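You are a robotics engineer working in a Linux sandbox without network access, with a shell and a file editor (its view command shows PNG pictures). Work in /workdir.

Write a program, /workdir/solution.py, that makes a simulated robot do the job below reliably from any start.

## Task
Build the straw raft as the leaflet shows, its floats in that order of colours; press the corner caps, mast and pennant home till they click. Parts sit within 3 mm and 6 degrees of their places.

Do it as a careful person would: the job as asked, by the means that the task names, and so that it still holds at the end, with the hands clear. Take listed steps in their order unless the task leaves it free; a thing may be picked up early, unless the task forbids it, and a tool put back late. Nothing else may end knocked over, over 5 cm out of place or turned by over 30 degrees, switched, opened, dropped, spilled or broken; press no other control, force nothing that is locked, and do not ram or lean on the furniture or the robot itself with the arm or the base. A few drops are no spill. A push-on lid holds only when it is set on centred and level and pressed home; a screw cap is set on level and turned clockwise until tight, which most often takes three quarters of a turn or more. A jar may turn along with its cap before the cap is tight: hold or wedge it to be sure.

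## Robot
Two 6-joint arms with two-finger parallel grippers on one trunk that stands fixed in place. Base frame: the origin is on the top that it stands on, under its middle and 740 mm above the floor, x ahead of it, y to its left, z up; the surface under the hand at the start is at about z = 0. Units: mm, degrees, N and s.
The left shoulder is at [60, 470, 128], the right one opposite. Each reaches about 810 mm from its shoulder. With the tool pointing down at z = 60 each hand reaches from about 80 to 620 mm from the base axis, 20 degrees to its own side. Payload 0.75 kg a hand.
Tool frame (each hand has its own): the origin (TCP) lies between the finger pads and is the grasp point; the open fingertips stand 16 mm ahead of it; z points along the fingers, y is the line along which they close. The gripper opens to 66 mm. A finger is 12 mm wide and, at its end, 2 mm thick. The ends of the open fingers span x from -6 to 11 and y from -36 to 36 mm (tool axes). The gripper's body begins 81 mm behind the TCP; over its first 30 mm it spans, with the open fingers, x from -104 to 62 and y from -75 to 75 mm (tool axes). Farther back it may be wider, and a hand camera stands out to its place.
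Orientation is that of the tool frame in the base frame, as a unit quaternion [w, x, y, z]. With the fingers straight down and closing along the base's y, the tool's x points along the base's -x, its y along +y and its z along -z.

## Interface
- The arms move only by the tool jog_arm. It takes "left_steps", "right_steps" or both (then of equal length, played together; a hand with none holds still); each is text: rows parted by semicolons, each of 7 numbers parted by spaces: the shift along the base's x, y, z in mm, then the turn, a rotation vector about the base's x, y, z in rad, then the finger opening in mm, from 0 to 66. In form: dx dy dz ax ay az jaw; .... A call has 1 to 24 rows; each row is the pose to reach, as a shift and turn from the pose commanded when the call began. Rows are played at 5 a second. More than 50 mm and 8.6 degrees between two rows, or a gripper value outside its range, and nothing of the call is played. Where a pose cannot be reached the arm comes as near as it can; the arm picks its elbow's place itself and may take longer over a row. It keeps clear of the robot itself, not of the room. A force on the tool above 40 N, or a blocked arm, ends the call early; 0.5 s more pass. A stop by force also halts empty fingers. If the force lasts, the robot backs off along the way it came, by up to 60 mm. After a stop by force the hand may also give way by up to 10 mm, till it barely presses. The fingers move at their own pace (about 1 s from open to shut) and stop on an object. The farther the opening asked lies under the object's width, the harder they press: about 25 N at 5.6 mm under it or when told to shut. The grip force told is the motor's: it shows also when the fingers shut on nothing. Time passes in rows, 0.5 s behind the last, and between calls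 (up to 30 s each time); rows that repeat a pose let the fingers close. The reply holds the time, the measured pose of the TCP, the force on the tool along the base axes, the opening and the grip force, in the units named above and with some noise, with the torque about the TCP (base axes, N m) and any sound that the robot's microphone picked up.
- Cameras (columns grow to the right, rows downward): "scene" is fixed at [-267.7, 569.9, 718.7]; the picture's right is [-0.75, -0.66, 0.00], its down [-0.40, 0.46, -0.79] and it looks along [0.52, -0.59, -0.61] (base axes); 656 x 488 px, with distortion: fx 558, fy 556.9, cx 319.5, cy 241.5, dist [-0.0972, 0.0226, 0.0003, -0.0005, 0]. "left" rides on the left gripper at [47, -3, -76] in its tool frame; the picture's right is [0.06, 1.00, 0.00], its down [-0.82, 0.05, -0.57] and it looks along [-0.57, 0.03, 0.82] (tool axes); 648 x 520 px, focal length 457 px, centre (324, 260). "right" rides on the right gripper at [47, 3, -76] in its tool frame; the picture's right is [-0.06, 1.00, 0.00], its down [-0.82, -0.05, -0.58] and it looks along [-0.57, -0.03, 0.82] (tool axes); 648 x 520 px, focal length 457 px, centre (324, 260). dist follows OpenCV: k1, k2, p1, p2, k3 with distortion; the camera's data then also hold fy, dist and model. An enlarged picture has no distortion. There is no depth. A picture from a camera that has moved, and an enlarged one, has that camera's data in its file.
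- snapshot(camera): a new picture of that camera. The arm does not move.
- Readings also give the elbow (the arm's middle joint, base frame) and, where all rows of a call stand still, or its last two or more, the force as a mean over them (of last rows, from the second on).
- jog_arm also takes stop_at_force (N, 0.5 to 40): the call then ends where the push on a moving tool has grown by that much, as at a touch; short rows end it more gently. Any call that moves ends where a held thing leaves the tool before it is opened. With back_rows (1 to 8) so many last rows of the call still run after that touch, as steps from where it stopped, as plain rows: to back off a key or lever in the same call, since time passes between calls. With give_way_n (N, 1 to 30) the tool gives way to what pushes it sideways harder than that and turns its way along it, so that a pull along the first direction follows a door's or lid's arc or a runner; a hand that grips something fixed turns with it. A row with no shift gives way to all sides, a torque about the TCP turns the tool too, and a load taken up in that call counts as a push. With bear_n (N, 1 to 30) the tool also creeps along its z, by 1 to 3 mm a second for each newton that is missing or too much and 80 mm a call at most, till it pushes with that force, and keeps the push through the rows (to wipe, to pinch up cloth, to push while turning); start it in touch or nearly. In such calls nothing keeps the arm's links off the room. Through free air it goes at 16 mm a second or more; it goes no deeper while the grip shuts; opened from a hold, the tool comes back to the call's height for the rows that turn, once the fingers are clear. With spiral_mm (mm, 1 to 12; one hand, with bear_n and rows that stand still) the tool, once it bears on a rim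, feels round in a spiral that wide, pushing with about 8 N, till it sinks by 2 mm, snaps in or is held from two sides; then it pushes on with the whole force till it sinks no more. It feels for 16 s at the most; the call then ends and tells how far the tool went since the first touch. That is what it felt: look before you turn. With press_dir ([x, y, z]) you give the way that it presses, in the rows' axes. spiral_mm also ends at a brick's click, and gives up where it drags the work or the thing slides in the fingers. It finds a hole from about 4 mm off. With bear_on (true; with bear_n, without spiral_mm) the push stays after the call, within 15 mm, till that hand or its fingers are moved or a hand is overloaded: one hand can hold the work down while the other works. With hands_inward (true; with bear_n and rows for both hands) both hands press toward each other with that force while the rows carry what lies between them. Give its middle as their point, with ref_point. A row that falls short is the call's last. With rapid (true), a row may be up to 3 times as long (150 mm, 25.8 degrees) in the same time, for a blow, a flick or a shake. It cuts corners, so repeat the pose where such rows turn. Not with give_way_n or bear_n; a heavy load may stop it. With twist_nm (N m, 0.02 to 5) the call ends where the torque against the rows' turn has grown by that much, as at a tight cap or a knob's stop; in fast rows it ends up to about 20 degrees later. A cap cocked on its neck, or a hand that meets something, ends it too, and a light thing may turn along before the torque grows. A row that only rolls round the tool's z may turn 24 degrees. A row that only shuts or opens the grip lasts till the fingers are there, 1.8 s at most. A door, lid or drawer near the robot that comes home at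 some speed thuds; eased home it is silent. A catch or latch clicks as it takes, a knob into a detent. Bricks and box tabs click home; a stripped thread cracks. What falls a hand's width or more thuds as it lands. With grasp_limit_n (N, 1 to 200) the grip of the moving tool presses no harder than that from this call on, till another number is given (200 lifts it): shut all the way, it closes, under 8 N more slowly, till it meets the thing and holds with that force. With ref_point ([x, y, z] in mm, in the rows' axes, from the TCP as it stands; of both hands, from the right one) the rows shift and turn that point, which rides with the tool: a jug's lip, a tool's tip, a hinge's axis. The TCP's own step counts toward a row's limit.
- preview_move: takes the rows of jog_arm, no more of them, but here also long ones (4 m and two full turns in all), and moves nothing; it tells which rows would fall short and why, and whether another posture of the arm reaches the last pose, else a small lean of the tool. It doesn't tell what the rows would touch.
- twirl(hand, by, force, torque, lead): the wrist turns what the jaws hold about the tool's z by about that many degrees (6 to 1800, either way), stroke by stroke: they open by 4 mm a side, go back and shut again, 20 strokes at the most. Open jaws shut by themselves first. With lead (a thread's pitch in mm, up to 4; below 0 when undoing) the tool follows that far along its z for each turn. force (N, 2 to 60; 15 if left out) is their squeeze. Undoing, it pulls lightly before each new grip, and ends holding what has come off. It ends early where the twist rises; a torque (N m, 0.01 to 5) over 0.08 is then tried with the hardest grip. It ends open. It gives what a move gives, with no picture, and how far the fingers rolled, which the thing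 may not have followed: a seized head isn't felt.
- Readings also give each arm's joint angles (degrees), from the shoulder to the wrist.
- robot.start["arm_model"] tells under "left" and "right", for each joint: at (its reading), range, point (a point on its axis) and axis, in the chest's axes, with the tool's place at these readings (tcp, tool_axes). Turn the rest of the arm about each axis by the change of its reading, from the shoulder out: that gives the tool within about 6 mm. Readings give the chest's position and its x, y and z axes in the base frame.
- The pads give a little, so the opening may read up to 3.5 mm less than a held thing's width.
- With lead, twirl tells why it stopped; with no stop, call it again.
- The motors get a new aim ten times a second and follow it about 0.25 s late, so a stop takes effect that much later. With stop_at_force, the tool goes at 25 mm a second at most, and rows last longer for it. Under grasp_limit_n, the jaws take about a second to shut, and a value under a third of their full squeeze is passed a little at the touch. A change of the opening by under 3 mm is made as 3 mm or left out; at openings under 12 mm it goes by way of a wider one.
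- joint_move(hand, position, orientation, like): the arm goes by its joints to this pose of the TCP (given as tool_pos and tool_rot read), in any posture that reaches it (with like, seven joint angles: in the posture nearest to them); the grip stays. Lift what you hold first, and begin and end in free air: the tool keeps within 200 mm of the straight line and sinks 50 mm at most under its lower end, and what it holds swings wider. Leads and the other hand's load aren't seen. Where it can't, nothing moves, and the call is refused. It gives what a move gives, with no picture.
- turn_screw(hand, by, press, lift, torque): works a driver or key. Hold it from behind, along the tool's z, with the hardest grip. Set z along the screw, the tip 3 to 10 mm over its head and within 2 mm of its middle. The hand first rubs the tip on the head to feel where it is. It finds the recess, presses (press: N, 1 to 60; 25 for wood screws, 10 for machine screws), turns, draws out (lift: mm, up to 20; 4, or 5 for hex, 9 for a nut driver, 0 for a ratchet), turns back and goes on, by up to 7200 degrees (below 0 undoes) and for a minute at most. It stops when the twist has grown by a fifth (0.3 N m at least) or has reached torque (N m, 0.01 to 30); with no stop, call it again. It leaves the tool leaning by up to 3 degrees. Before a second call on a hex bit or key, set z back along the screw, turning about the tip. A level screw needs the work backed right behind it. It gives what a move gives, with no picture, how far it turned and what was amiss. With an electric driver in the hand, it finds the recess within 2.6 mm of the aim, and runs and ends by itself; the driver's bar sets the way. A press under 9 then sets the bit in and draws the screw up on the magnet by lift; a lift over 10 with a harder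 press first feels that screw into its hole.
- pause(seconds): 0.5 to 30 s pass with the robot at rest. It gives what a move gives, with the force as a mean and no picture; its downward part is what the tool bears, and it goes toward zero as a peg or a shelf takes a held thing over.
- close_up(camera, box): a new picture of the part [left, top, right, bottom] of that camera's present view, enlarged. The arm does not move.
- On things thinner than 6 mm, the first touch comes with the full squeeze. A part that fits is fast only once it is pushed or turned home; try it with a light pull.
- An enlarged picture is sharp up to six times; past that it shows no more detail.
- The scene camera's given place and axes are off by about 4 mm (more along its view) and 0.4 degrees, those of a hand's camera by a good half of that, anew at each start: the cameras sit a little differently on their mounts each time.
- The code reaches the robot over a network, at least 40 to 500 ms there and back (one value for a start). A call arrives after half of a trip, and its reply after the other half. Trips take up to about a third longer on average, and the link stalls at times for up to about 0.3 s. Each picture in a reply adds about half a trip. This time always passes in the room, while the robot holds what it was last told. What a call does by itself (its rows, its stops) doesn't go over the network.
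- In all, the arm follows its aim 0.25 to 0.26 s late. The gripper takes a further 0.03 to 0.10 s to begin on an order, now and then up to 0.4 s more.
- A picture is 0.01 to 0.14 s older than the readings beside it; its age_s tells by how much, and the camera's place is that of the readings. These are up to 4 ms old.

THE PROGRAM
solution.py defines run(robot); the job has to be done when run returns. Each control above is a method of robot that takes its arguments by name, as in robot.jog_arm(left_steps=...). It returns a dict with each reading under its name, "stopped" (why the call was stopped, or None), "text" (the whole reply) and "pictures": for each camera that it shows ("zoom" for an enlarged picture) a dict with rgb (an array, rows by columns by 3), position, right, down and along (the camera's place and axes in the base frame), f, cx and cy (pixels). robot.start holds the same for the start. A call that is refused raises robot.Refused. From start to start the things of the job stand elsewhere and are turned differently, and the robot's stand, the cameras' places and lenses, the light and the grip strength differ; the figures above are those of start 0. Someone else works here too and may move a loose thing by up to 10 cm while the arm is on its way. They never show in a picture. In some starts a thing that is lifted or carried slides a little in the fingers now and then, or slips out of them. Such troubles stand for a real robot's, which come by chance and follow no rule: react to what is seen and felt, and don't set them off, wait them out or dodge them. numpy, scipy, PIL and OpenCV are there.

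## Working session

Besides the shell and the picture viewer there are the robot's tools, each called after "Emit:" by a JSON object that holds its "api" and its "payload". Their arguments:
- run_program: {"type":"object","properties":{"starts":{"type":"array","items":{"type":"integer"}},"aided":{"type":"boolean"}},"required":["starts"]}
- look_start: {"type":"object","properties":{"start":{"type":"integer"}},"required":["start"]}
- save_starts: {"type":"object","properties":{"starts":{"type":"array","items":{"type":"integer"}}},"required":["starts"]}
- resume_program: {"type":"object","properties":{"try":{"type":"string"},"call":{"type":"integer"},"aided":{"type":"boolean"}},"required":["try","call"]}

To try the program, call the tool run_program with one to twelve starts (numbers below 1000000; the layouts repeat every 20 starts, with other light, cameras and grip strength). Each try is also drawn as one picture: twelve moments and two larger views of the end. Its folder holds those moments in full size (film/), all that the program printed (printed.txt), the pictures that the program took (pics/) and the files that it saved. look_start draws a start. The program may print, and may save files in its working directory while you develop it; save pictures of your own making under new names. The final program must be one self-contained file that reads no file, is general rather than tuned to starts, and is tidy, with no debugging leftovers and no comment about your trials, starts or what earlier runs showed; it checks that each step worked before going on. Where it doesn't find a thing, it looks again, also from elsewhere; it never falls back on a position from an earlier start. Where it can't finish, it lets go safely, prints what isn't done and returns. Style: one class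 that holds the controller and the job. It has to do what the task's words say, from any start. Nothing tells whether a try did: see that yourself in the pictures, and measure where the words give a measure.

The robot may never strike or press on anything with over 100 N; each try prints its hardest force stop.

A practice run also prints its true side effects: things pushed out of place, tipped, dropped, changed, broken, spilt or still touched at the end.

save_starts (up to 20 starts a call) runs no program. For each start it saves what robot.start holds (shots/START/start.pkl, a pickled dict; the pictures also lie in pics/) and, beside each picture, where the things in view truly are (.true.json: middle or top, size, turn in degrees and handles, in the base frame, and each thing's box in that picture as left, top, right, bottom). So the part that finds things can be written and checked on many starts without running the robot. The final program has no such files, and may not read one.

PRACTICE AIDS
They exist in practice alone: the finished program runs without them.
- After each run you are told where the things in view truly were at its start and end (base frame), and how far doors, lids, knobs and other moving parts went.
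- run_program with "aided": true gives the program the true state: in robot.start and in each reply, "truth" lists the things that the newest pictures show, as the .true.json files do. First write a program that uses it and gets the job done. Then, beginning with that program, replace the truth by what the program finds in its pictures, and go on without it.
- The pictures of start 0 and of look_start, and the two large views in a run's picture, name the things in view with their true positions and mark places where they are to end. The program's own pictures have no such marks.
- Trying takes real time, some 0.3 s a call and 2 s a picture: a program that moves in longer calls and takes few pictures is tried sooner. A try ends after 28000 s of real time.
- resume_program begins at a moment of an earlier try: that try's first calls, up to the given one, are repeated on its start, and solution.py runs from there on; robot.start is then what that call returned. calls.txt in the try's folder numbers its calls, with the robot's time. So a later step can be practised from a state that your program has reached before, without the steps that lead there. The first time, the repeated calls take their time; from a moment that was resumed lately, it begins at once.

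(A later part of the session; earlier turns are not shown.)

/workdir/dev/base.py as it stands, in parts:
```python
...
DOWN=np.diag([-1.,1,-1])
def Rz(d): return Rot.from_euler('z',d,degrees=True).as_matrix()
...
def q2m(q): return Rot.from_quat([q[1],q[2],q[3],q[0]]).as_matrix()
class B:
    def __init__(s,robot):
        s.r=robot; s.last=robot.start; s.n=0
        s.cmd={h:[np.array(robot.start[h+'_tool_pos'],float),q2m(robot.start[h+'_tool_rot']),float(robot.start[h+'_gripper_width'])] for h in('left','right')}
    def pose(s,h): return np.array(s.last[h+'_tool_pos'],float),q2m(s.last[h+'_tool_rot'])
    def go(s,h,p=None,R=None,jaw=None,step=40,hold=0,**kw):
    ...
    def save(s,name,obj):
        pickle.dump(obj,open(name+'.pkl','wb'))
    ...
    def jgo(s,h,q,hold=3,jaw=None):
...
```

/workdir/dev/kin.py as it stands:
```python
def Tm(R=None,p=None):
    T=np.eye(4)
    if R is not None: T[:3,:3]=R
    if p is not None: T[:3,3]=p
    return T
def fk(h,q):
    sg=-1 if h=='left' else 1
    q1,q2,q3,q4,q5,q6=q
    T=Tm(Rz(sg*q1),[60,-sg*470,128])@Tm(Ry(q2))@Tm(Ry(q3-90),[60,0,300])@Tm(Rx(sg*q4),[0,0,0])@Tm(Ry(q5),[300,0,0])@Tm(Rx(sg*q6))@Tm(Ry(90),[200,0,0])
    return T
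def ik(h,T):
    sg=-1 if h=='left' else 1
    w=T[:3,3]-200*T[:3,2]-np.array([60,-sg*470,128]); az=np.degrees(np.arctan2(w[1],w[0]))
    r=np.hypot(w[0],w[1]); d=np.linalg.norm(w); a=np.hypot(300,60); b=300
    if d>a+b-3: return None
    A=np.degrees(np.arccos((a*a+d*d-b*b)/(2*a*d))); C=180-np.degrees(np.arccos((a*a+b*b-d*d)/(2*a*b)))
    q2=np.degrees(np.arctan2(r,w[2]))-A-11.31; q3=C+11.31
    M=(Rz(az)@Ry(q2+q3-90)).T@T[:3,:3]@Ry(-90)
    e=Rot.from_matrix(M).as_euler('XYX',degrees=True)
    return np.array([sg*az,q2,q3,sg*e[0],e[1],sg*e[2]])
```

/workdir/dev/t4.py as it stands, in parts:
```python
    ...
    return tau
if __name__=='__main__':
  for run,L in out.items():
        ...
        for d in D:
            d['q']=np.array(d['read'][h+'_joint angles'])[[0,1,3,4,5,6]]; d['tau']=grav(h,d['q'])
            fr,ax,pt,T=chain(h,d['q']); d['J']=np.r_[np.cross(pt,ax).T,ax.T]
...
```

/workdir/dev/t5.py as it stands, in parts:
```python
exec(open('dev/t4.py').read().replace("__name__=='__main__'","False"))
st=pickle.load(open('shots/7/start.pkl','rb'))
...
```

View /workdir/dev/o.png

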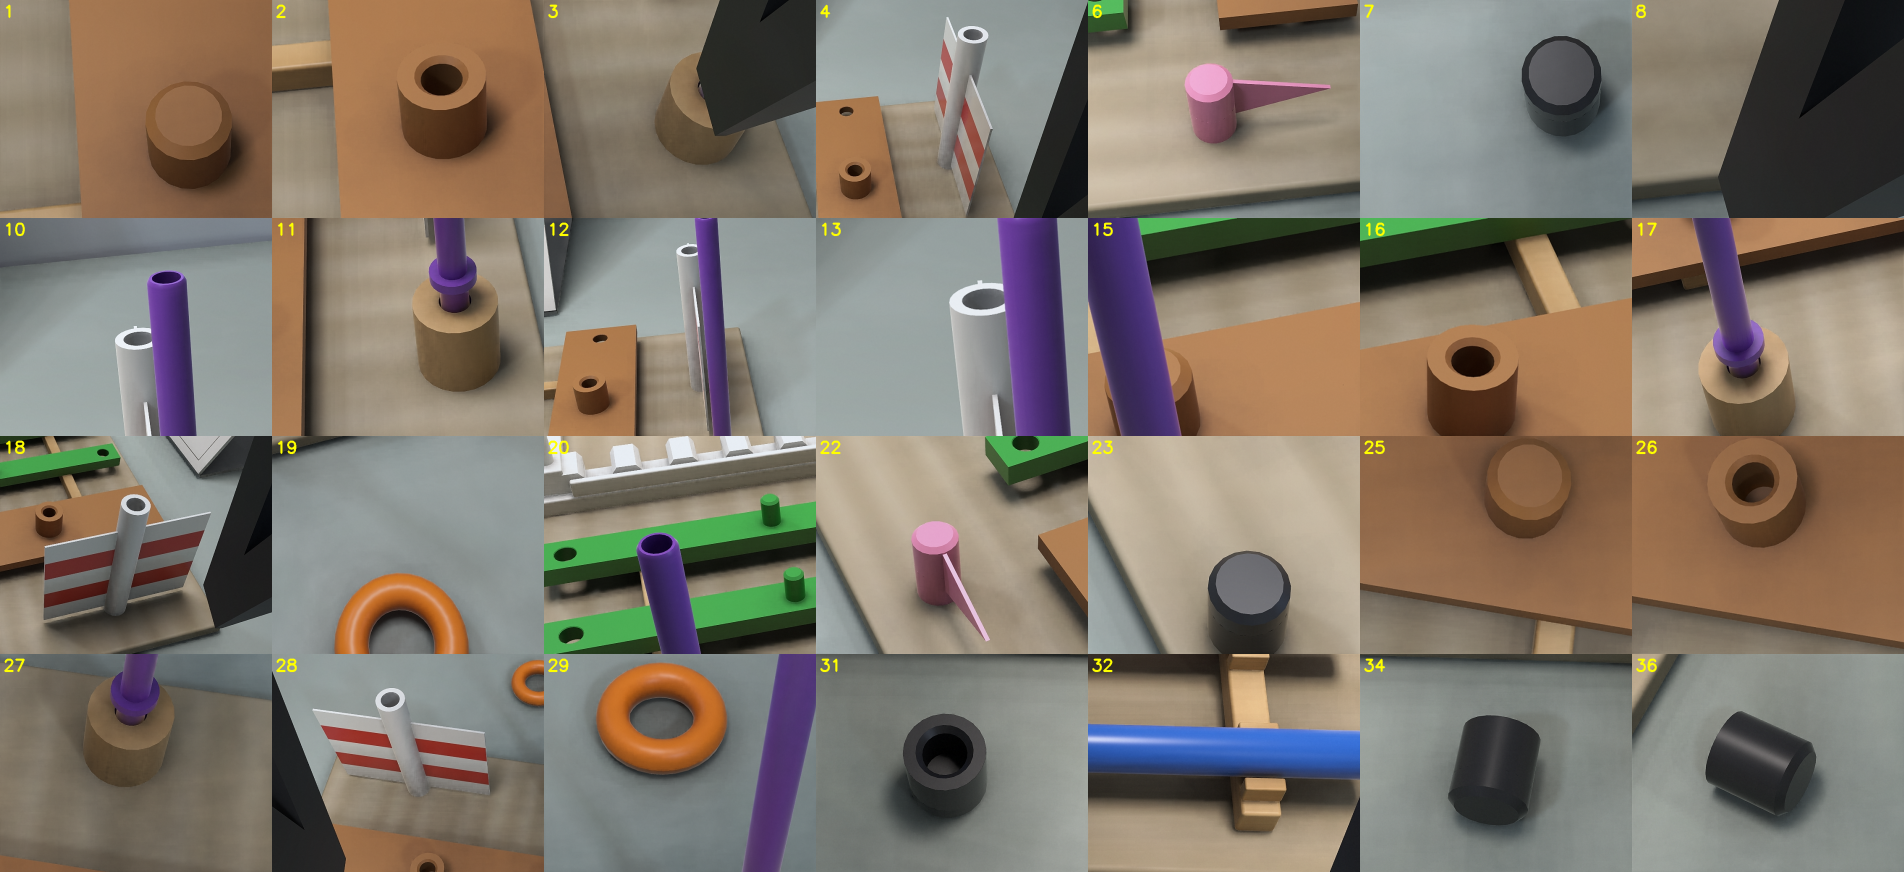

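View /workdir/dev/o2.png

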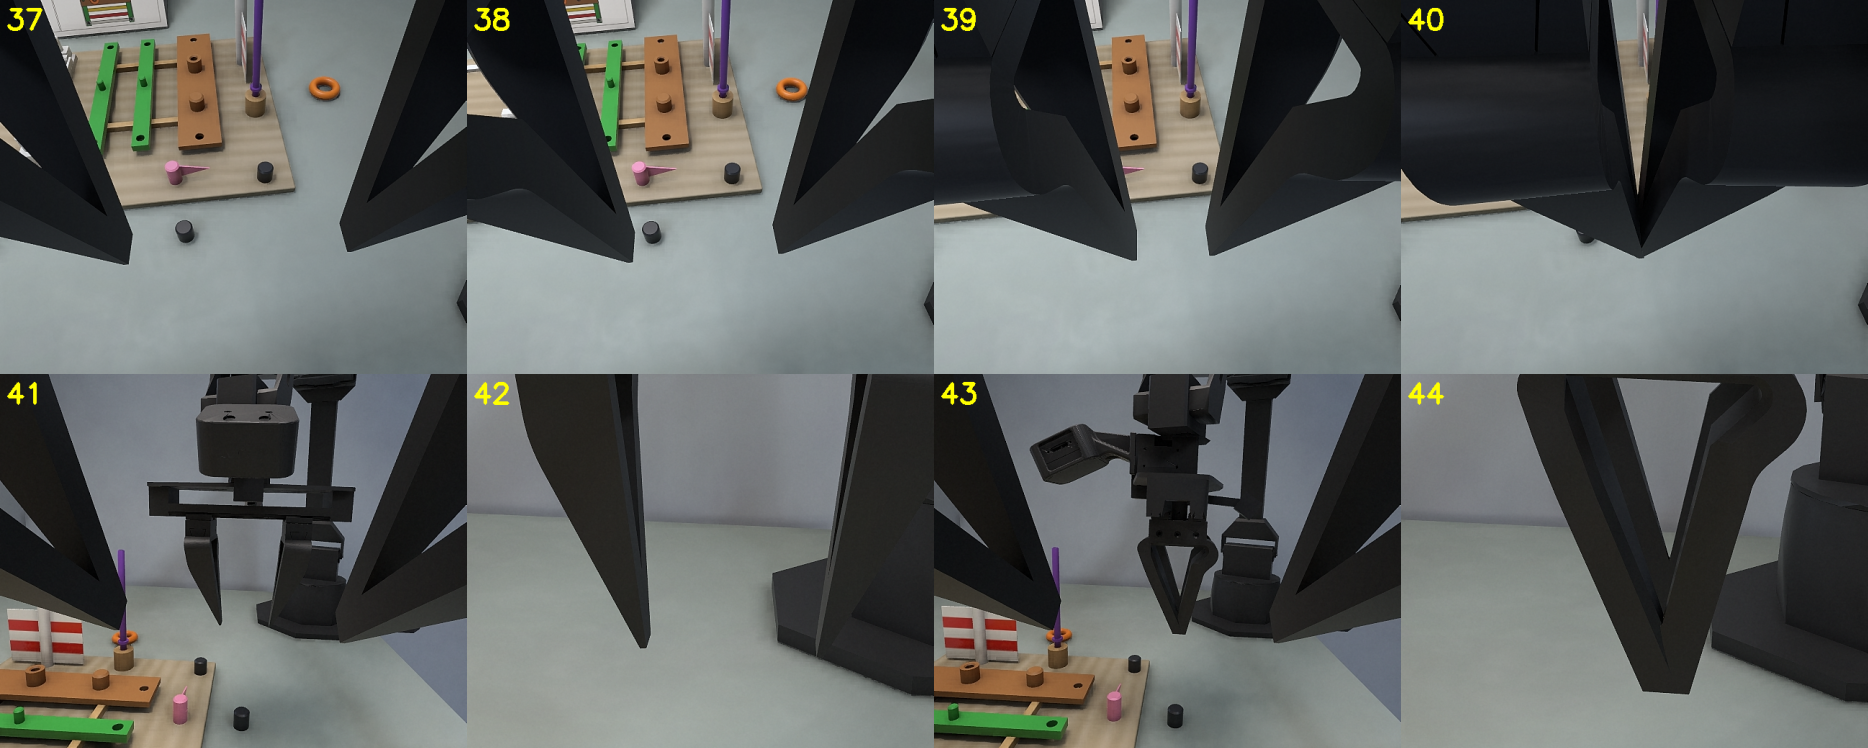

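```bash
cd /workdir
cat > dev/t7.py <<'E'
exec(open('dev/t4.py').read().replace("__name__=='__main__'","False"))
M=pickle.load(open('runs/006_start22/exp2.pkl','rb'))['mot']; h='left'
def qof(r):
    q=np.array(r[h+'_joint angles'])[[0,1,3,4,5,6]]
    T=Tm(q2m(r[h+'_tool_rot']),r[h+'_tool_pos'])
    return least_squares(lambda x:np.r_[(x-q)/.03,(fk(h,x)[:3,3]+OFF-T[:3,3])/.05,Rot.from_matrix(fk(h,x)[:3,:3]@T[:3,:3].T).as_rotvec()*57.3/.035],q).x
OFF=np.mean([np.array(r[h+'_tool_pos'])-fk(h,np.array(r[h+'_joint angles'])[[0,1,3,4,5,6]])[:3,3] for _,r,_ in M],0); print(OFF)
C=np.array([m[0] for m in M]); Q=np.array([qof(m[1]) for m in M]); tag=[m[2] for m in M]
F=np.array([m[1][h+'_force']+m[1][h+'_torque'] for m in M])
pickle.dump((C,Q,tag,F),open('dev/mot.pkl','wb'))
n=len(M)//2
im=np.full((6*170,1700,3),255,np.uint8)
for half in(0,1):
  for j in range(6):
    sl=slice(half*n,half*n+n); c=C[sl,j]-C[half*n,j]; q=Q[sl,j]-C[half*n,j]; s=45 if j<3 else 28
    X=lambda i:half*850+10+i*9; Y=lambda v:int(j*170+85-v*s)
    cv2.line(im,(X(0),Y(0)),(X(n),Y(0)),(200,200,200),1)
    for i in range(n-1):
        cv2.line(im,(X(i),Y(c[i])),(X(i+1),Y(c[i+1])),(255,0,0),1,16); cv2.line(im,(X(i),Y(q[i])),(X(i+1),Y(q[i+1])),(0,0,255),1,16)
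        if tag[half*n+i]=='pause': cv2.circle(im,(X(i),Y(q[i])),3,(0,150,0),-1)
cv2.imwrite('dev/o.png',im)
E
python3 dev/t7.py
```

```text
[-0.18  0.25  0.53]
```

View /workdir/dev/o.png

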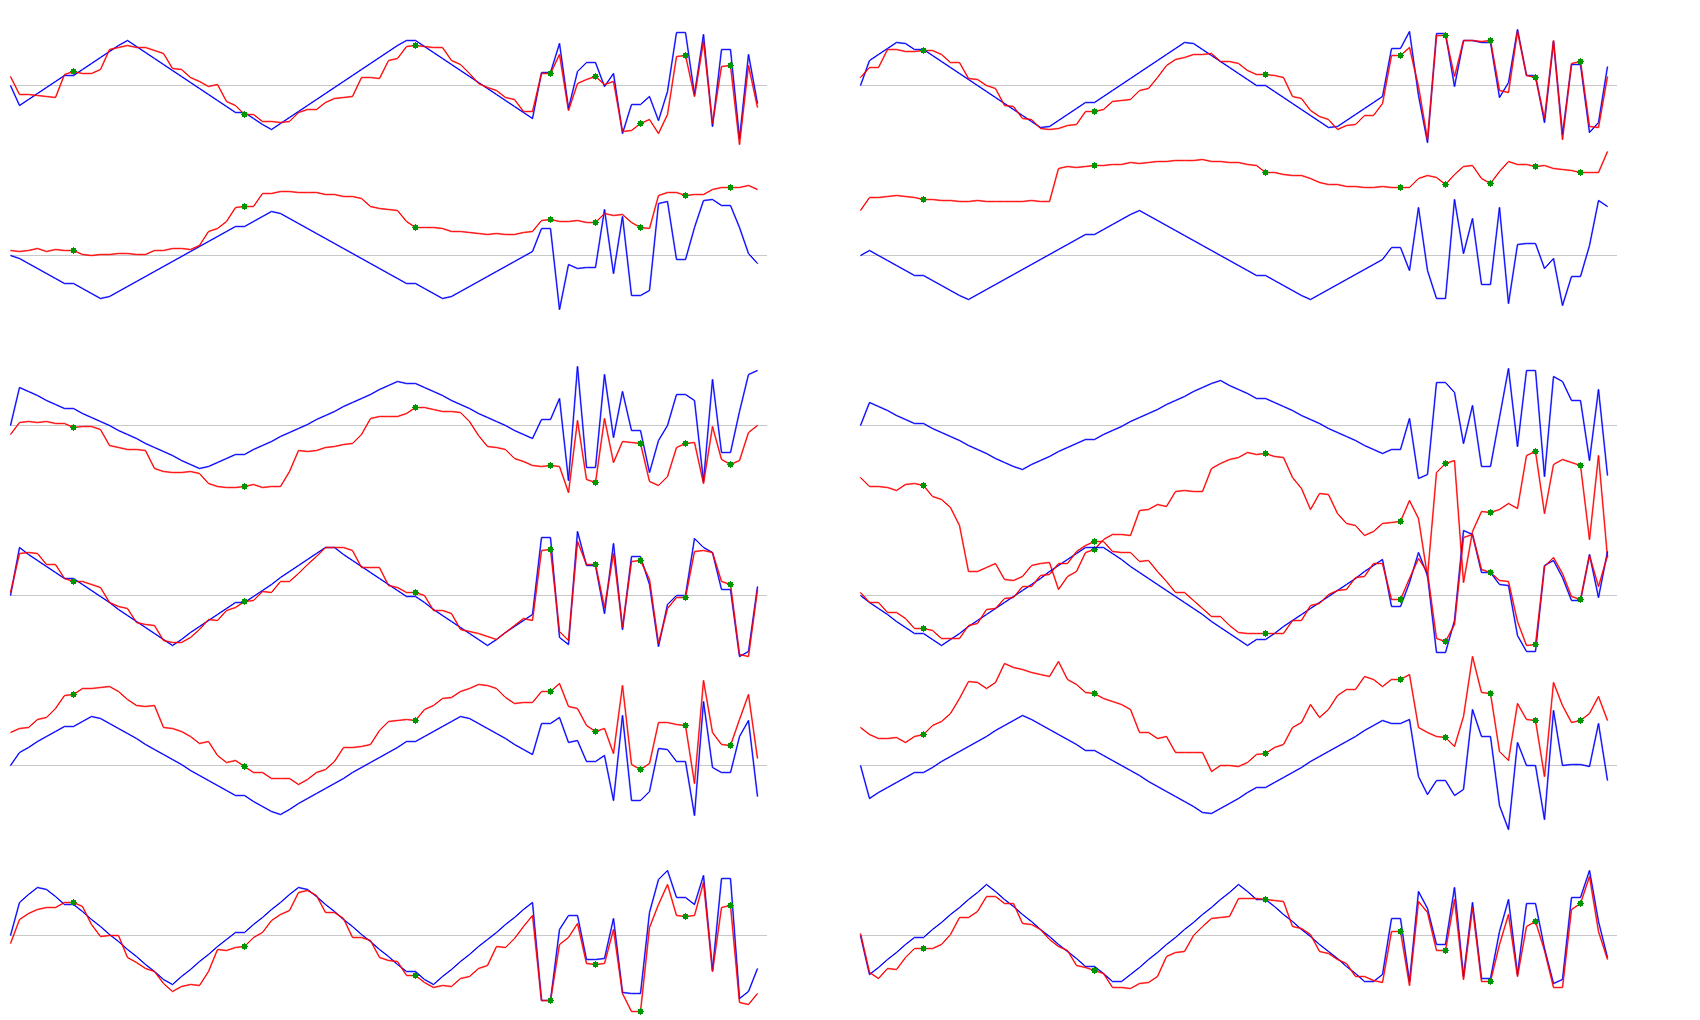

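```bash
cd /workdir; cat > dev/t8.py <<'E'
exec(open('dev/t4.py').read().replace("__name__=='__main__'","False"))
M=pickle.load(open('runs/006_start22/exp2.pkl','rb'))['mot']; h='left'
C,Q,tag,F=pickle.load(open('dev/mot.pkl','rb')); n=len(M)//2
np.set_printoptions(precision=1,suppress=True,linewidth=200,sign=' ',floatmode='fixed')
A=Rz(-np.degrees(np.arctan2(60-470,420-60)))
for i in list(range(n,n+34))+list(range(n+60,n+76)):
    Tc=fk(h,C[i]); Tr=fk(h,Q[i]); Tp=fk(h,C[i-1]); Tq=fk(h,Q[i-1])
    print(tag[i][:2],round(M[i][1]['t']-M[i-1][1]['t'],1),'dcmd',A@(Tc-Tp)[:3,3],'dmeas',A@(Tr-Tq)[:3,3],'err',A@(Tr-Tc)[:3,3],'rot',A@np.degrees(Rot.from_matrix(Tr[:3,:3]@Tc[:3,:3].T).as_rotvec()),'F',A@F[i,:3])
E
python3 dev/t8.py
```

```text
go 6.1 dcmd [ 110.6   61.4    4.8] dmeas [ 108.5   58.7    7.8] err [-1.0 -1.8 -3.3] rot [-0.1  1.2 -0.1] F [-21.9   0.6  -4.6]
st 1.0 dcmd [ 2.5 -4.3 -3.5] dmeas [ 1.5 -0.8 -1.7] err [-2.0  1.7 -1.5] rot [ 0.0  1.6  0.2] F [-17.7  -0.6  -1.4]
st 0.9 dcmd [-0.3 -0.5  1.6] dmeas [ 0.5 -0.3  0.0] err [-1.2  1.9 -3.1] rot [-0.2  1.5 -0.1] F [-14.6   0.5  -2.7]
st 0.9 dcmd [-0.3 -0.5  1.6] dmeas [ 0.1 -2.5 -0.0] err [-0.8 -0.0 -4.6] rot [-0.1  1.5 -0.3] F [-13.0  -0.7  -2.2]
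st 0.9 dcmd [-0.4 -0.5  1.6] dmeas [ 0.1  0.1  0.1] err [-0.3  0.6 -6.1] rot [-0.3  1.5 -0.4] F [ 5.2 -0.0  1.9]
st 1.0 dcmd [-0.3  1.1  1.6] dmeas [ 0.2  1.1 -0.5] err [ 0.2  0.6 -8.2] rot [-0.3  1.4 -0.3] F [ 4.6 -0.2 -0.1]
st 1.0 dcmd [-0.3  2.0  1.6] dmeas [-0.9  1.2  0.1] err [-0.3 -0.2 -9.6] rot [-0.1  1.7 -0.4] F [ 1.4 -0.1 -2.0]
pa 3.7 dcmd [ 0.0  0.0  0.0] dmeas [-0.1 -0.1  0.7] err [-0.4 -0.3 -8.9] rot [-0.1  1.7 -0.4] F [-1.1 -0.2 -3.1]
st 0.9 dcmd [-0.4  2.0  1.6] dmeas [-0.4 -0.0  1.2] err [-0.4 -2.4 -9.3] rot [-0.3  1.8 -0.8] F [-9.6 -0.1 -5.3]
st 0.9 dcmd [-0.4  2.0  1.6] dmeas [-0.4  2.0  0.5] err [ -0.4  -2.4 -10.4] rot [-0.2  1.9 -0.9] F [-10.2  -1.0  -5.7]
st 0.9 dcmd [-0.4  0.5  1.5] dmeas [-0.4  1.7  0.9] err [ -0.4  -1.2 -11.0] rot [-0.0  2.0 -0.8] F [-10.8   0.6  -5.4]
st 1.0 dcmd [-0.4  0.5  1.5] dmeas [-0.5  0.0  2.4] err [ -0.6  -1.7 -10.1] rot [ 0.2  2.1 -0.6] F [-11.0   0.6  -5.9]
st 1.0 dcmd [-0.4  0.5  1.3] dmeas [ 0.9  1.6  5.2] err [ 0.7 -0.5 -6.2] rot [-0.1  1.7 -0.6] F [-16.0   0.1  -4.9]
st 0.9 dcmd [-0.3  0.5 -0.6] dmeas [ 0.1  0.0 -0.0] err [ 1.1 -1.0 -5.6] rot [ 0.1  1.5 -0.8] F [10.5 -0.3  3.3]
st 0.9 dcmd [-0.3  0.5 -0.6] dmeas [ 0.5 -0.4 -0.4] err [ 1.9 -2.0 -5.4] rot [-0.2  1.1 -0.5] F [14.0 -0.0  5.2]
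st 0.9 dcmd [-0.3  0.5 -0.6] dmeas [-1.0  0.5 -0.4] err [ 1.2 -2.0 -5.3] rot [-0.0  1.2 -0.4] F [-4.4 -0.3 -1.6]
st 1.1 dcmd [-0.3  0.5 -0.6] dmeas [-1.3  2.3  1.9] err [ 0.3 -0.1 -2.8] rot [-0.2  1.3 -0.1] F [-17.1  -0.1  -4.2]
st 0.9 dcmd [-0.3  0.5 -0.6] dmeas [ 0.5  0.1 -0.0] err [ 1.2 -0.6 -2.3] rot [ 0.0  1.0  0.0] F [ 10.0   0.2   5.3]
st 1.0 dcmd [-0.5  0.5 -0.8] dmeas [-0.0  1.2 -0.4] err [ 1.6  0.2 -1.8] rot [-0.1  0.8 -0.3] F [ 7.4 -0.7  3.5]
st 0.9 dcmd [ 0.2  0.5 -1.5] dmeas [-0.3  0.2 -1.5] err [ 1.1 -0.2 -1.8] rot [ 0.1  0.8 -0.1] F [ 3.1 -0.4  4.2]
st 0.9 dcmd [ 0.4  0.5 -1.5] dmeas [ 0.1  0.6 -0.0] err [ 0.8 -0.1 -0.3] rot [-0.1  0.8 -0.0] F [ 0.8  0.2  3.6]
st 0.9 dcmd [ 0.4 -1.1 -1.5] dmeas [ 0.2 -0.1 -0.1] err [ 0.6  1.0  1.2] rot [ 0.1  0.7 -0.1] F [-4.2 -0.3  1.1]
st 1.0 dcmd [ 0.4 -2.0 -1.5] dmeas [ 0.1 -1.5 -3.9] err [ 0.3  1.5 -1.2] rot [-0.1  1.3  0.0] F [-9.3 -0.2 -1.0]
st 0.9 dcmd [ 0.4 -2.0 -1.5] dmeas [ 1.4 -0.7 -1.9] err [ 1.3  2.9 -1.5] rot [ 0.1  1.0  0.3] F [ 6.7  0.1  2.9]
st 1.1 dcmd [ 0.4 -2.0 -1.5] dmeas [ 0.2 -1.6 -0.4] err [ 1.2  3.3 -0.4] rot [-0.1  0.9  0.1] F [ 7.1  0.7  4.2]
st 1.0 dcmd [ 0.3 -2.0 -1.5] dmeas [-0.1 -3.6 -2.4] err [ 0.7  1.7 -1.3] rot [-0.1  1.0  0.1] F [ 4.2  0.4  2.7]
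pa 3.7 dcmd [ 0.0  0.0  0.0] dmeas [-0.1 -0.6 -0.6] err [ 0.5  1.1 -1.9] rot [-0.2  1.1 -0.0] F [ 3.6 -0.5  2.9]
st 0.9 dcmd [ 0.3 -1.2 -1.6] dmeas [-0.0 -0.2 -1.0] err [ 0.2  2.1 -1.3] rot [-0.2  1.1  0.2] F [ 9.5  0.2  4.2]
st 0.9 dcmd [ 0.3 -0.5 -1.6] dmeas [ 0.0 -0.4 -0.8] err [-0.1  2.2 -0.5] rot [-0.1  1.1 -0.0] F [-3.4  0.2  2.0]
st 0.9 dcmd [ 0.3 -0.5 -1.6] dmeas [ 0.3 -0.1 -0.2] err [-0.1  2.6  0.9] rot [-0.3  1.0  0.1] F [ 0.5 -0.5  2.2]
st 0.9 dcmd [ 0.3 -0.5 -1.6] dmeas [ 0.8 -0.3 -0.2] err [ 0.3  2.8  2.2] rot [-0.5  0.8 -0.1] F [ 1.3  0.4  3.8]
st 0.9 dcmd [ 0.3 -0.5 -1.3] dmeas [ 1.0 -0.8 -2.8] err [ 1.0  2.5  0.7] rot [-0.4  0.5 -0.2] F [ 6.3  0.2  3.9]
st 0.9 dcmd [ 0.3 -0.5  0.5] dmeas [-0.0 -0.3 -0.3] err [ 0.6  2.7 -0.1] rot [-0.6  0.8 -0.4] F [-6.8  0.9 -0.2]
st 0.9 dcmd [ 0.3 -0.5  0.6] dmeas [ 0.4 -1.1 -0.7] err [ 0.7  2.1 -1.4] rot [-0.5  0.9 -0.5] F [-4.4  0.8  0.8]
pa 1.7 dcmd [ 0.0  0.0  0.0] dmeas [-0.1  0.1 -0.1] err [-0.5  0.7 -4.3] rot [-0.2  1.3 -0.3] F [ 8.3 -0.2  3.3]
ra 1.0 dcmd [-2.8 -6.6  1.2] dmeas [-2.1 -4.4 -2.4] err [ 0.2  2.9 -7.9] rot [-0.1  1.6  0.2] F [ 4.2 -0.4 -0.2]
ra 0.9 dcmd [11.4  9.8 -6.5] dmeas [ 7.9  5.6 -0.1] err [-3.3 -1.4 -1.5] rot [ 0.2  1.5 -0.6] F [-21.4  -0.3  -3.5]
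ra 1.0 dcmd [  1.8  12.7  13.2] dmeas [  4.4  13.2   6.0] err [-0.7 -0.9 -8.7] rot [-0.1  2.1 -0.3] F [-2.9  0.4 -2.2]
ra 0.9 dcmd [ -8.0 -13.6  -4.9] dmeas [ -6.6 -13.9 -11.4] err [  0.8  -1.3 -15.2] rot [-0.5  2.3 -0.2] F [27.6 -1.1  3.5]
pa 1.7 dcmd [ 0.0  0.0  0.0] dmeas [-0.5  0.4  0.5] err [  0.2  -0.9 -14.7] rot [-0.4  2.3 -0.1] F [25.4 -0.8  2.8]
ra 1.0 dcmd [  2.4   7.2 -19.9] dmeas [ 0.9  6.6 -2.7] err [-1.2 -1.5  2.5] rot [ 0.2  0.8 -0.6] F [-6.5  0.4  1.8]
ra 0.9 dcmd [  2.7 -21.0  17.6] dmeas [  4.4 -18.3  12.5] err [ 0.4  1.1 -2.6] rot [ 0.3  1.4 -0.2] F [-20.0  -0.2  -4.5]
ra 0.9 dcmd [-12.6   0.9 -11.6] dmeas [-10.9  -0.3  -5.7] err [ 2.2 -0.1  3.4] rot [-0.0  0.3 -0.2] F [ 3.5 -0.1  4.1]
ra 0.9 dcmd [  7.7   5.0  20.7] dmeas [ 3.2  4.4  0.3] err [ -2.3  -0.7 -17.1] rot [-0.1  2.9 -0.2] F [14.0  0.2 -0.9]
pa 1.7 dcmd [ 0.0  0.0  0.0] dmeas [ 0.2  0.2  1.0] err [ -2.1  -0.5 -16.1] rot [ 0.0  2.8 -0.2] F [12.7 -0.4 -1.9]
ra 0.9 dcmd [  5.3  13.0 -22.2] dmeas [ 7.2 11.7 -3.0] err [-0.3 -1.8  3.1] rot [-0.1  0.6 -0.6] F [-3.0 -0.5  1.6]
ra 0.9 dcmd [-0.4 -3.1 14.8] dmeas [ 0.6  0.3 -3.0] err [  0.7   1.6 -14.6] rot [-0.2  2.6 -0.4] F [12.3  0.0 -0.7]
ra 1.0 dcmd [-5.4 -5.0 -3.4] dmeas [-6.7 -7.7  1.6] err [-0.6 -1.2 -9.6] rot [-0.5  1.8  0.0] F [ 2.8  0.5 -2.2]
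ra 0.9 dcmd [-2.5 11.8 -8.9] dmeas [-1.8 12.0 -6.1] err [ 0.1 -0.9 -6.8] rot [-0.2  1.5 -0.8] F [ 17.3   0.1   3.8]
pa 1.7 dcmd [ 0.0  0.0  0.0] dmeas [-0.1  0.4 -0.0] err [ 0.0 -0.5 -6.8] rot [-0.2  1.5 -0.6] F [ 4.5 -0.8  0.1]
```

```bash
cd /workdir; cat > dev/exp3.py <<'E'
def run(robot):
    b=B(robot); mot=[]; h='left'; rng=np.random.default_rng(0)
    def rd(r): return {k:v for k,v in r.items() if k not in('pictures','truth')}
    def play(qs,tag,**kw):
        p0,R0,jaw=b.cmd[h]; Ts=[fk(h,q) for q in qs]
        rows=[list(T[:3,3]-p0)+list(Rot.from_matrix(T[:3,:3]@R0.T).as_rotvec())+[jaw] for T in Ts]
        b.last=robot.jog_arm(**{h+'_steps':'; '.join(' '.join(f'{v:.6f}' for v in r) for r in rows)},**kw)
        b.cmd[h]=[Ts[-1][:3,3],Ts[-1][:3,:3],jaw]; mot.append((qs[-1],rd(b.last),tag))
    b.jgo('right',ik('right',Tm(DOWN,[200,-250,260])))
    T0=Tm(DOWN,[360,40,90]); q0=ik(h,T0); b.jgo(h,q0); e=np.eye(6)
    for k in range(6): play([q0],'still')
    for j,d,n in((0,.04,24),(2,.08,20),(5,.06,14)):
        for k in range(n): play([q0+e[j]*d*(k+1)],f'j{j+1}')
        play([q0],'back')
    up=lambda z,x=0,y=0: ik(h,Tm(DOWN,T0[:3,3]+[x,y,z]))
    for k in range(6):
        play([up(30,*rng.uniform(-10,10,2))]*2+[up(25)+e[0]*1.5]*2+[up(12)+e[0]*.7,q0,q0],'ilcfast')
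    for k in range(5):
        play([up(30,*rng.uniform(-10,10,2))]*2+[up(25)+e[0]*1.5]*2+[up(25*s)+e[0]*1.5*s for s in np.linspace(.9,0,10)]+[q0],'ilcslow')
    amp=np.array([.6,1.4,-1.4,1,1,1])
    for k in range(6):
        play([up(*rng.uniform(-10,10,3))]*2+[q0+amp*(-1)**i*(1-i/12) for i in range(13)]+[q0],'dither')
    play([up(30)]*3,'up')
    for k in range(24): play([up(29-k*1.5)],'down')
    b.jgo(h,ik(h,Tm(DOWN,[380,40,80])),jaw=0)
    b.go(h,[380,40,34],hold=2); print(b.last['left_tool_pos'],b.last['left_force'])
    for y in (70,76,80,84,88,92,96):
        b.go(h,[380,y,34],step=4,stop_at_force=25); print(y,b.last['left_tool_pos'],b.last['left_force'],b.last['stopped'])
        if b.last['stopped']: break
    b.go(h,[380,60,120]); b.go(h,[300,200,220])
    b.save('exp3',mot)
E
cat dev/base.py dev/kin.py dev/exp3.py > solution.py
```

```text
(no output)
```

Emit:
{"api": "run_program", "payload": {"starts": [4]}}

```text
start 4: the program ran to its end; ended at 148 s after 122 calls; force stops 0; side effects: none; picture: runs/007_start4/film.png
truly, at the start (base frame, mm): red float middle [295.0, 250.0, 23.0], turned -90.0 degrees; yellow float middle [381.0, 250.0, 23.0], turned -90.0 degrees; blue float middle [252.0, 250.0, 23.0], turned -90.0 degrees; blue float middle [424.0, 250.0, 23.0], turned -90.0 degrees; yellow float middle [467.0, 250.0, 23.0], turned -90.0 degrees; red float middle [338.0, 250.0, 23.0], turned -90.0 degrees; green clamp bar middle [385.0, -155.0, 27.0], turned -90.0 degrees; green clamp bar middle [364.0, -418.0, 10.0], turned -73.0 degrees; brown deck middle [385.0, -268.0, 28.0], turned 0.0 degrees; orange life ring middle [39.0, -154.0, 6.0], turned 60.0 degrees; striped sail middle [435.0, -330.0, 54.0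], turned 0.0 degrees; black corner cap middle [190.0, 12.0, 9.0], turned 87.0 degrees; black corner cap middle [425.0, -216.0, 18.0], turned 27.0 degrees; black corner cap middle [155.0, 166.0, 9.0], turned -10.0 degrees; purple mast middle [340.0, -335.0, 84.0], turned -90.0 degrees; white raft frame middle [380.0, 0.0, 29.0], turned -90.0 degrees
truly, at the end (base frame, mm): red float middle [295.0, 250.0, 23.0], turned -90.0 degrees; yellow float middle [381.0, 250.0, 23.0], turned -90.0 degrees; blue float middle [252.0, 250.0, 23.0], turned -90.0 degrees; blue float middle [424.0, 250.0, 23.0], turned -90.0 degrees; yellow float middle [467.0, 250.0, 23.0], turned -90.0 degrees; red float middle [338.0, 250.0, 23.0], turned -90.0 degrees; green clamp bar middle [385.0, -155.0, 27.0], turned -90.0 degrees; green clamp bar middle [364.0, -418.0, 10.0], turned -73.0 degrees; brown deck middle [385.0, -268.0, 28.0], turned 0.0 degrees; orange life ring middle [39.0, -154.0, 6.0], turned 60.0 degrees; striped sail middle [435.0, -330.0, 54.0], turned 0.0 degrees; black corner cap middle [425.0, -216.0, 18.0], turned 27.0 degrees; black corner cap middle [155.0, 166.0, 9.0], turned -10.0 degrees; purple mast middle [340.0, -335.0, 84.0], turned -90.0 degrees; pink pennant middle [250.0, -254.0, 21.0], turned -90.0 degrees; white raft frame middle [379.0, 21.0, 29.0], turned -89.0 degrees
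[377.8, 42.6, 39.4] [0.5, -0.5, 3.5]
70 [374.3, 71.8, 25.0] [9.9, -14.0, -1.9] None
76 [373.6, 76.0, 26.8] [9.1, -13.4, -0.5] None
80 [373.3, 79.4, 27.9] [8.2, -13.0, -1.3] None
84 [373.0, 83.0, 28.6] [7.8, -12.7, 0.1] None
88 [372.8, 85.8, 29.3] [8.5, -12.7, -0.3] None
92 [372.5, 89.3, 30.1] [8.0, -12.4, 0.4] None
96 [372.3, 93.6, 30.4] [7.5, -12.0, 0.3] None
```

```bash
cd /workdir; d=$(ls -d runs/* | tail -1); cat $d/printed.txt; cat > dev/t9.py <<'E'
exec(open('dev/t4.py').read().replace("__name__=='__main__'","False"))
M=pickle.load(open(sys.argv[1]+'/exp3.pkl','rb')); h='left'
A=Rz(-np.degrees(np.arctan2(40-470,360-60))); T0=Tm(DOWN,[360,40,90])
f=lambda v,n=1:' '.join(f'{x:.{n}f}' for x in v)
G={}
for q,r,tag in M:
    Tc=fk(h,q); G.setdefault(tag,[]).append(np.r_[A@(Tc[:3,3]-T0[:3,3]),A@(np.array(r[h+'_tool_pos'])-T0[:3,3]),A@r[h+'_force'],np.array(r[h+'_joint angles'])[[0,1,3,4,5,6]]-ik(h,T0)])
names='cr cl cz r l z Fr Fl Fz q1 q2 q3 q4 q5 q6'.split()
show=dict(still='r l z Fr Fz',j1='cl l r z Fr',j3='q3 q2 q5 r z Fr',j6='q6 l',ilcfast='r l z',ilcslow='r l z',dither='r l z',down='cz z r l')
for tag,cols in show.items():
    print(tag)
    for c in cols.split(): print('  ',c,f(np.array(G[tag])[:,names.index(c)],0 if c[0]=='F' else 1))
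E
python3 dev/t9.py $d
```

```text
[377.8, 42.6, 39.4] [0.5, -0.5, 3.5]
70 [374.3, 71.8, 25.0] [9.9, -14.0, -1.9] None
76 [373.6, 76.0, 26.8] [9.1, -13.4, -0.5] None
80 [373.3, 79.4, 27.9] [8.2, -13.0, -1.3] None
84 [373.0, 83.0, 28.6] [7.8, -12.7, 0.1] None
88 [372.8, 85.8, 29.3] [8.5, -12.7, -0.3] None
92 [372.5, 89.3, 30.1] [8.0, -12.4, 0.4] None
96 [372.3, 93.6, 30.4] [7.5, -12.0, 0.3] None
still
   r -2.1 -2.2 -2.3 -2.3 -2.3 -2.3
   l 1.1 1.0 1.1 1.0 1.0 1.0
   z 4.3 4.1 4.1 3.9 3.7 3.6
   Fr -1 -2 -1 -2 -1 -3
   Fz 3 3 3 3 3 2
j1
   cl -0.4 -0.7 -1.1 -1.5 -1.8 -2.2 -2.6 -2.9 -3.3 -3.7 -4.0 -4.4 -4.8 -5.1 -5.5 -5.9 -6.2 -6.6 -7.0 -7.3 -7.7 -8.1 -8.4 -8.8
   l 1.0 1.0 0.9 0.9 0.2 0.0 0.0 -0.1 -1.9 -2.0 -2.0 -2.3 -3.6 -3.7 -3.7 -4.2 -4.3 -4.8 -5.5 -5.8 -6.0 -6.4 -6.5 -6.8
   r -2.5 -2.5 -2.5 -2.5 -2.3 -2.3 -2.3 -2.4 -2.8 -3.1 -3.1 -3.0 -3.0 -2.9 -2.9 -2.9 -3.0 -3.1 -2.8 -2.8 -3.0 -3.0 -3.2 -3.2
   z 3.4 3.1 2.7 2.6 2.5 2.3 2.2 2.1 2.0 2.0 2.0 1.9 1.7 1.7 1.7 1.6 1.6 1.5 1.3 -0.8 -1.3 -1.3 -1.4 -1.5
   Fr -2 2 2 -5 1 -3 -4 -3 -10 -12 -10 -4 -10 -10 -10 -3 -3 -2 -2 8 6 6 5 8
j3
   q3 1.5 1.5 1.5 1.5 1.5 1.5 1.9 1.9 1.9 1.9 1.9 2.1 2.3 2.4 2.6 2.6 2.6 2.8 2.8 2.8
   q2 -0.6 -0.6 -0.6 -0.6 -0.6 -0.6 -0.6 -0.6 -0.6 -0.6 -0.6 -0.6 -0.6 -0.6 -0.6 -0.6 -0.6 -0.6 -0.6 -0.6
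   q5 -0.6 -0.8 -0.8 -0.6 -0.6 -0.6 -0.7 -0.7 -0.4 -0.4 -0.4 -0.4 -0.7 -0.7 -0.4 -0.4 -0.6 -0.8 -0.2 -0.4
   r -4.2 -3.4 -3.5 -4.0 -4.0 -4.2 -5.6 -5.8 -6.6 -6.6 -6.6 -7.2 -7.6 -7.8 -9.7 -9.4 -9.2 -9.6 -11.4 -10.9
   z -1.6 -1.5 -1.6 -1.6 -1.7 -1.8 -3.9 -4.0 -4.0 -4.0 -4.1 -5.0 -6.2 -6.3 -7.5 -7.6 -7.4 -8.8 -8.8 -8.9
   Fr -4 5 5 -1 -2 2 8 7 -8 -7 3 7 8 8 -4 4 4 8 -10 1
j6
   q6 0.1 0.1 0.1 0.1 0.1 0.1 0.4 0.4 0.4 0.4 0.4 0.4 0.7 0.7
   l 0.1 0.1 0.1 0.1 0.1 0.1 -0.1 -0.1 -0.0 -0.1 -0.0 -0.1 -0.0 -0.0
ilcfast
   r -3.1 -3.1 -3.6 -2.5 -2.3 -2.7
   l -1.6 -1.1 -0.5 -1.1 -1.3 -1.1
   z -0.9 0.1 0.5 3.2 4.6 -6.2
ilcslow
   r -3.3 -3.2 -2.9 -3.2 -2.5
   l -1.5 -2.1 -1.4 -1.2 -1.8
   z -4.8 -3.1 -0.3 -0.2 0.5
dither
   r -4.3 -3.8 -4.3 -3.9 -3.5 -3.6
   l 0.8 -0.2 0.1 0.2 -0.3 0.3
   z -2.8 -3.2 -2.5 -1.5 -2.9 -7.8
down
   cz 29.0 27.5 26.0 24.5 23.0 21.5 20.0 18.5 17.0 15.5 14.0 12.5 11.0 9.5 8.0 6.5 5.0 3.5 2.0 0.5 -1.0 -2.5 -4.0 -5.5
   z 16.3 16.6 17.0 15.5 14.4 13.9 13.0 11.9 11.2 10.2 9.7 6.7 6.7 6.0 4.6 3.7 2.2 1.1 0.7 -0.2 -0.7 -2.4 -4.1 -4.2
   r -4.2 -4.1 -3.3 -3.1 -3.1 -3.0 -3.1 -2.9 -2.7 -2.5 -2.5 -3.4 -2.9 -2.9 -2.9 -3.0 -3.0 -2.9 -2.7 -2.5 -2.1 -2.7 -3.4 -2.7
   l 0.3 0.4 0.2 0.3 0.1 0.5 0.2 0.1 0.2 0.2 0.2 0.2 0.2 0.1 0.2 0.1 0.0 0.1 0.1 0.2 0.3 0.1 0.0 0.1
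```

```bash
cd /workdir
cat > dev/exp4.py <<'E'
def run(robot):
    b=B(robot); h='left'
    b.jgo('right',ik('right',Tm(DOWN,[200,-250,260])))
    T0=Tm(DOWN,[360,0,90]); q0=ik(h,T0); b.jgo(h,q0)
    A=Rz(-np.degrees(np.arctan2(0-470,360-60))); amp=np.array([.6,1.4,-1.4,1,1,1])
    def dither():
        p0,R0,jaw=b.cmd[h]; Ts=[fk(h,q0+amp*(-1)**i*(1-i/12)) for i in range(13)]+[T0]
        robot.jog_arm(left_steps='; '.join(' '.join(f'{v:.6f}' for v in list(T[:3,3]-p0)+list(Rot.from_matrix(T[:3,:3]@R0.T).as_rotvec())+[jaw]) for T in Ts)); b.cmd[h]=[T0[:3,3],DOWN,jaw]
    def ramp(name,d,seq):
        dither(); out=[]; tot=np.zeros(6)
        for s in seq:
            v=np.array(d)*s; tot+=v
            r=robot.jog_arm(left_steps=' '.join(f'{x:.6f}' for x in v)+' 66'); r=robot.pause(seconds=0.5)
            out.append([(A@r['left_mean force'])[0],*(A@(np.array(r['left_tool_pos'])-T0[:3,3])),*(np.array(r['left_joint angles'])[[0,1,3,4,5,6]]-q0)])
        robot.jog_arm(left_steps=' '.join(f'{x:.6f}' for x in -tot)+' 66')
        out=np.array(out); print(name)
        for n,i in(('Fr',0),('r',1),('l',2),('q3',6),('q5',8),('q6',9)): print('  ',n,' '.join(f'{x:.1f}' for x in out[:,i]))
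    ramp('y 0.1',[0,.1,0,0,0,0],[1]*14+[-1]*14)
    ax=A.T@[0,1,0]
    ramp('pitch 0.04deg',[0,0,0,*(ax*np.radians(.04))],[1]*14+[-1]*14)
    ramp('yaw 0.1deg',[0,0,0,0,0,np.radians(.1)],[1]*20)
    ramp('tiny',[0,0,.001,0,0,0],[1,-1]*6)
E
cat dev/base.py dev/kin.py dev/exp4.py > solution.py
```

```text
(no output)
```

Emit:
{"api": "run_program", "payload": {"starts": [4]}}

```text
start 4: the program ran to its end; ended at 192 s after 186 calls; force stops 0; side effects: none; picture: runs/008_start4/film.png
truly, at the start (base frame, mm): red float middle [295.0, 250.0, 23.0], turned -90.0 degrees; yellow float middle [381.0, 250.0, 23.0], turned -90.0 degrees; blue float middle [252.0, 250.0, 23.0], turned -90.0 degrees; blue float middle [424.0, 250.0, 23.0], turned -90.0 degrees; yellow float middle [467.0, 250.0, 23.0], turned -90.0 degrees; red float middle [338.0, 250.0, 23.0], turned -90.0 degrees; green clamp bar middle [385.0, -155.0, 27.0], turned -90.0 degrees; green clamp bar middle [364.0, -418.0, 10.0], turned -73.0 degrees; brown deck middle [385.0, -268.0, 28.0], turned 0.0 degrees; orange life ring middle [39.0, -154.0, 6.0], turned 60.0 degrees; striped sail middle [435.0, -330.0, 54.0], turned 0.0 degrees; black corner cap middle [190.0, 12.0, 9.0], turned 87.0 degrees; black corner cap middle [425.0, -216.0, 18.0], turned 27.0 degrees; black corner cap middle [155.0, 166.0, 9.0], turned -10.0 degrees; purple mast middle [340.0, -335.0, 84.0], turned -90.0 degrees; white raft frame middle [380.0, 0.0, 29.0], turned -90.0 degrees
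truly, at the end (base frame, mm): red float middle [295.0, 250.0, 23.0], turned -90.0 degrees; yellow float middle [381.0, 250.0, 23.0], turned -90.0 degrees; blue float middle [252.0, 250.0, 23.0], turned -90.0 degrees; blue float middle [424.0, 250.0, 23.0], turned -90.0 degrees; yellow float middle [467.0, 250.0, 23.0], turned -90.0 degrees; red float middle [338.0, 250.0, 23.0], turned -90.0 degrees; green clamp bar middle [385.0, -155.0, 27.0], turned -90.0 degrees; green clamp bar middle [364.0, -418.0, 10.0], turned -73.0 degrees; brown deck middle [385.0, -268.0, 28.0], turned 0.0 degrees; orange life ring middle [39.0, -154.0, 6.0], turned 60.0 degrees; striped sail middle [435.0, -330.0, 54.0], turned 0.0 degrees; black corner cap middle [425.0, -216.0, 18.0], turned 27.0 degrees; black corner cap middle [155.0, 166.0, 9.0], turned -10.0 degrees; purple mast middle [340.0, -335.0, 84.0], turned -90.0 degrees; pink pennant middle [250.0, -255.0, 21.0], turned -90.0 degrees; white raft frame middle [380.0, 0.0, 29.0], turned -90.0 degrees
 4.0 3.4 3.2 3.4 2.9 2.6 -8.5 -7.3 -11.9 -10.5
   r -3.1 -3.0 -3.2 -3.4 -3.4 -3.4 -3.5 -3.9 -4.0 -4.1 -4.1 -4.2 -4.2 -4.2 -4.2 -4.2 -4.2 -4.1 -4.1 -4.1 -4.1 -4.1 -4.1 -4.1 -4.0 -3.9 -3.8 -3.7
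   l -0.3 -0.3 -0.2 -0.2 -0.2 -0.2 -0.1 -0.4 -0.3 -0.2 -0.2 -0.2 -0.2 -0.2 -0.1 -0.1 -0.1 -0.3 -0.2 -0.2 -0.3 -0.3 -0.3 -0.3 -0.0 -0.1 -0.0 -0.2
   q3 2.0 2.0 2.0 2.1 2.1 2.2 2.2 2.3 2.4 2.4 2.5 2.5 2.5 2.5 2.5 2.6 2.6 2.6 2.6 2.6 2.6 2.6 2.6 2.6 2.5 2.5 2.4 2.3
   q5 -1.1 -1.1 -1.1 -1.1 -1.2 -1.2 -1.2 -1.2 -1.3 -1.3 -1.3 -1.3 -1.3 -1.3 -1.3 -1.3 -1.3 -1.3 -1.3 -1.4 -1.4 -1.4 -1.4 -1.4 -1.3 -1.3 -1.3 -1.2
   q6 0.1 0.1 0.1 0.1 0.1 0.1 0.1 0.1 0.1 0.1 0.1 0.1 0.1 0.1 0.1 0.1 0.1 0.1 0.1 0.1 0.1 0.1 0.1 0.1 0.1 0.1 0.1 0.1
pitch 0.04deg
   Fr 0.4 0.4 0.1 0.1 0.7 0.3 0.3 0.4 3.2 7.9 -16.6 -14.3 -12.6 -4.8 -6.5 -4.9 -4.6 -4.6 -4.1 -3.8 -3.6 1.3 0.7 0.6 0.4 0.2 -0.1 0.1
   r -3.4 -3.4 -3.3 -3.3 -3.3 -3.2 -3.2 -3.2 -3.2 -3.3 -3.0 -2.9 -2.9 -2.9 -2.9 -3.0 -3.0 -3.1 -2.9 -2.9 -2.9 -2.7 -3.0 -3.0 -3.0 -3.0 -3.0 -2.9
   l -0.1 -0.1 -0.1 -0.1 -0.1 -0.1 -0.1 -0.1 -0.1 -0.1 -0.7 -0.6 -0.6 -0.6 0.2 0.1 0.1 0.1 0.2 0.2 0.1 0.1 0.1 0.1 0.1 0.1 0.1 -0.1
   q3 1.8 1.8 1.8 1.8 1.8 1.8 1.8 1.8 1.8 1.8 1.2 1.1 1.1 1.1 1.0 1.0 1.0 1.0 1.0 1.0 1.0 1.0 1.0 1.1 1.1 1.1 1.1 1.1
   q5 -0.8 -0.8 -0.8 -0.8 -0.8 -0.8 -0.9 -0.9 -0.9 -0.9 -0.2 -0.2 -0.2 -0.2 -0.1 -0.1 -0.1 -0.1 -0.1 -0.1 -0.1 -0.2 -0.2 -0.2 -0.2 -0.2 -0.3 -0.3
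   q6 0.1 0.1 0.1 0.1 0.1 0.1 -0.0 -0.0 -0.0 -0.0 0.1 -0.0 -0.0 -0.0 -0.0 -0.0 -0.0 -0.0 -0.0 -0.0 -0.0 -0.0 -0.0 -0.0 -0.0 -0.0 -0.0 -0.0
yaw 0.1deg
   Fr 5.9 5.6 5.2 1.7 -3.5 -3.0 -2.8 -2.2 -1.7 -1.3 -11.4 -9.7 -8.5 -1.2 -0.9 -0.8 1.4 1.5 1.2 1.3
   r -3.1 -3.1 -3.1 -3.1 -3.3 -3.2 -3.2 -3.2 -3.2 -3.2 -3.5 -3.3 -2.9 -2.4 -2.4 -2.4 -2.5 -2.5 -2.6 -2.6
   l -0.4 -0.4 -0.4 -0.4 -0.5 -0.4 -0.5 -0.5 -0.4 -0.3 -0.4 -0.4 -0.5 0.3 0.3 0.3 0.2 0.2 0.1 0.1
   q3 1.9 1.9 1.9 1.9 1.6 1.6 1.5 1.5 1.5 1.5 1.4 1.4 1.3 1.5 1.5 1.5 1.5 1.5 1.5 1.5
   q5 -1.0 -1.1 -1.1 -1.1 -0.6 -0.6 -0.6 -0.6 -0.6 -0.6 -0.5 -0.4 -0.4 -0.8 -0.8 -0.8 -0.8 -0.8 -0.8 -0.8
   q6 0.3 0.3 0.3 0.3 0.6 0.6 0.6 0.6 0.6 0.6 1.0 1.0 1.0 1.5 1.5 1.5 1.8 1.8 1.8 1.8
tiny
   Fr 2.9 2.4 1.9 1.5 2.1 1.4 1.4 1.5 1.1 1.3 0.8 1.1
   r -3.3 -3.2 -3.2 -3.2 -3.2 -3.2 -3.1 -3.1 -3.1 -3.1 -3.1 -3.1
   l -0.6 -0.6 -0.6 -0.6 -0.6 -0.6 -0.6 -0.6 -0.6 -0.6 -0.6 -0.6
   q3 1.4 1.4 1.4 1.4 1.4 1.4 1.4 1.4 1.4 1.4 1.4 1.4
   q5 -0.4 -0.5 -0.5 -0.5 -0.5 -0.5 -0.5 -0.5 -0.5 -0.5 -0.5 -0.5
   q6 0.3 0.3 0.3 0.3 0.3 0.3 0.3 0.3 0.3 0.3 0.3 0.3
```

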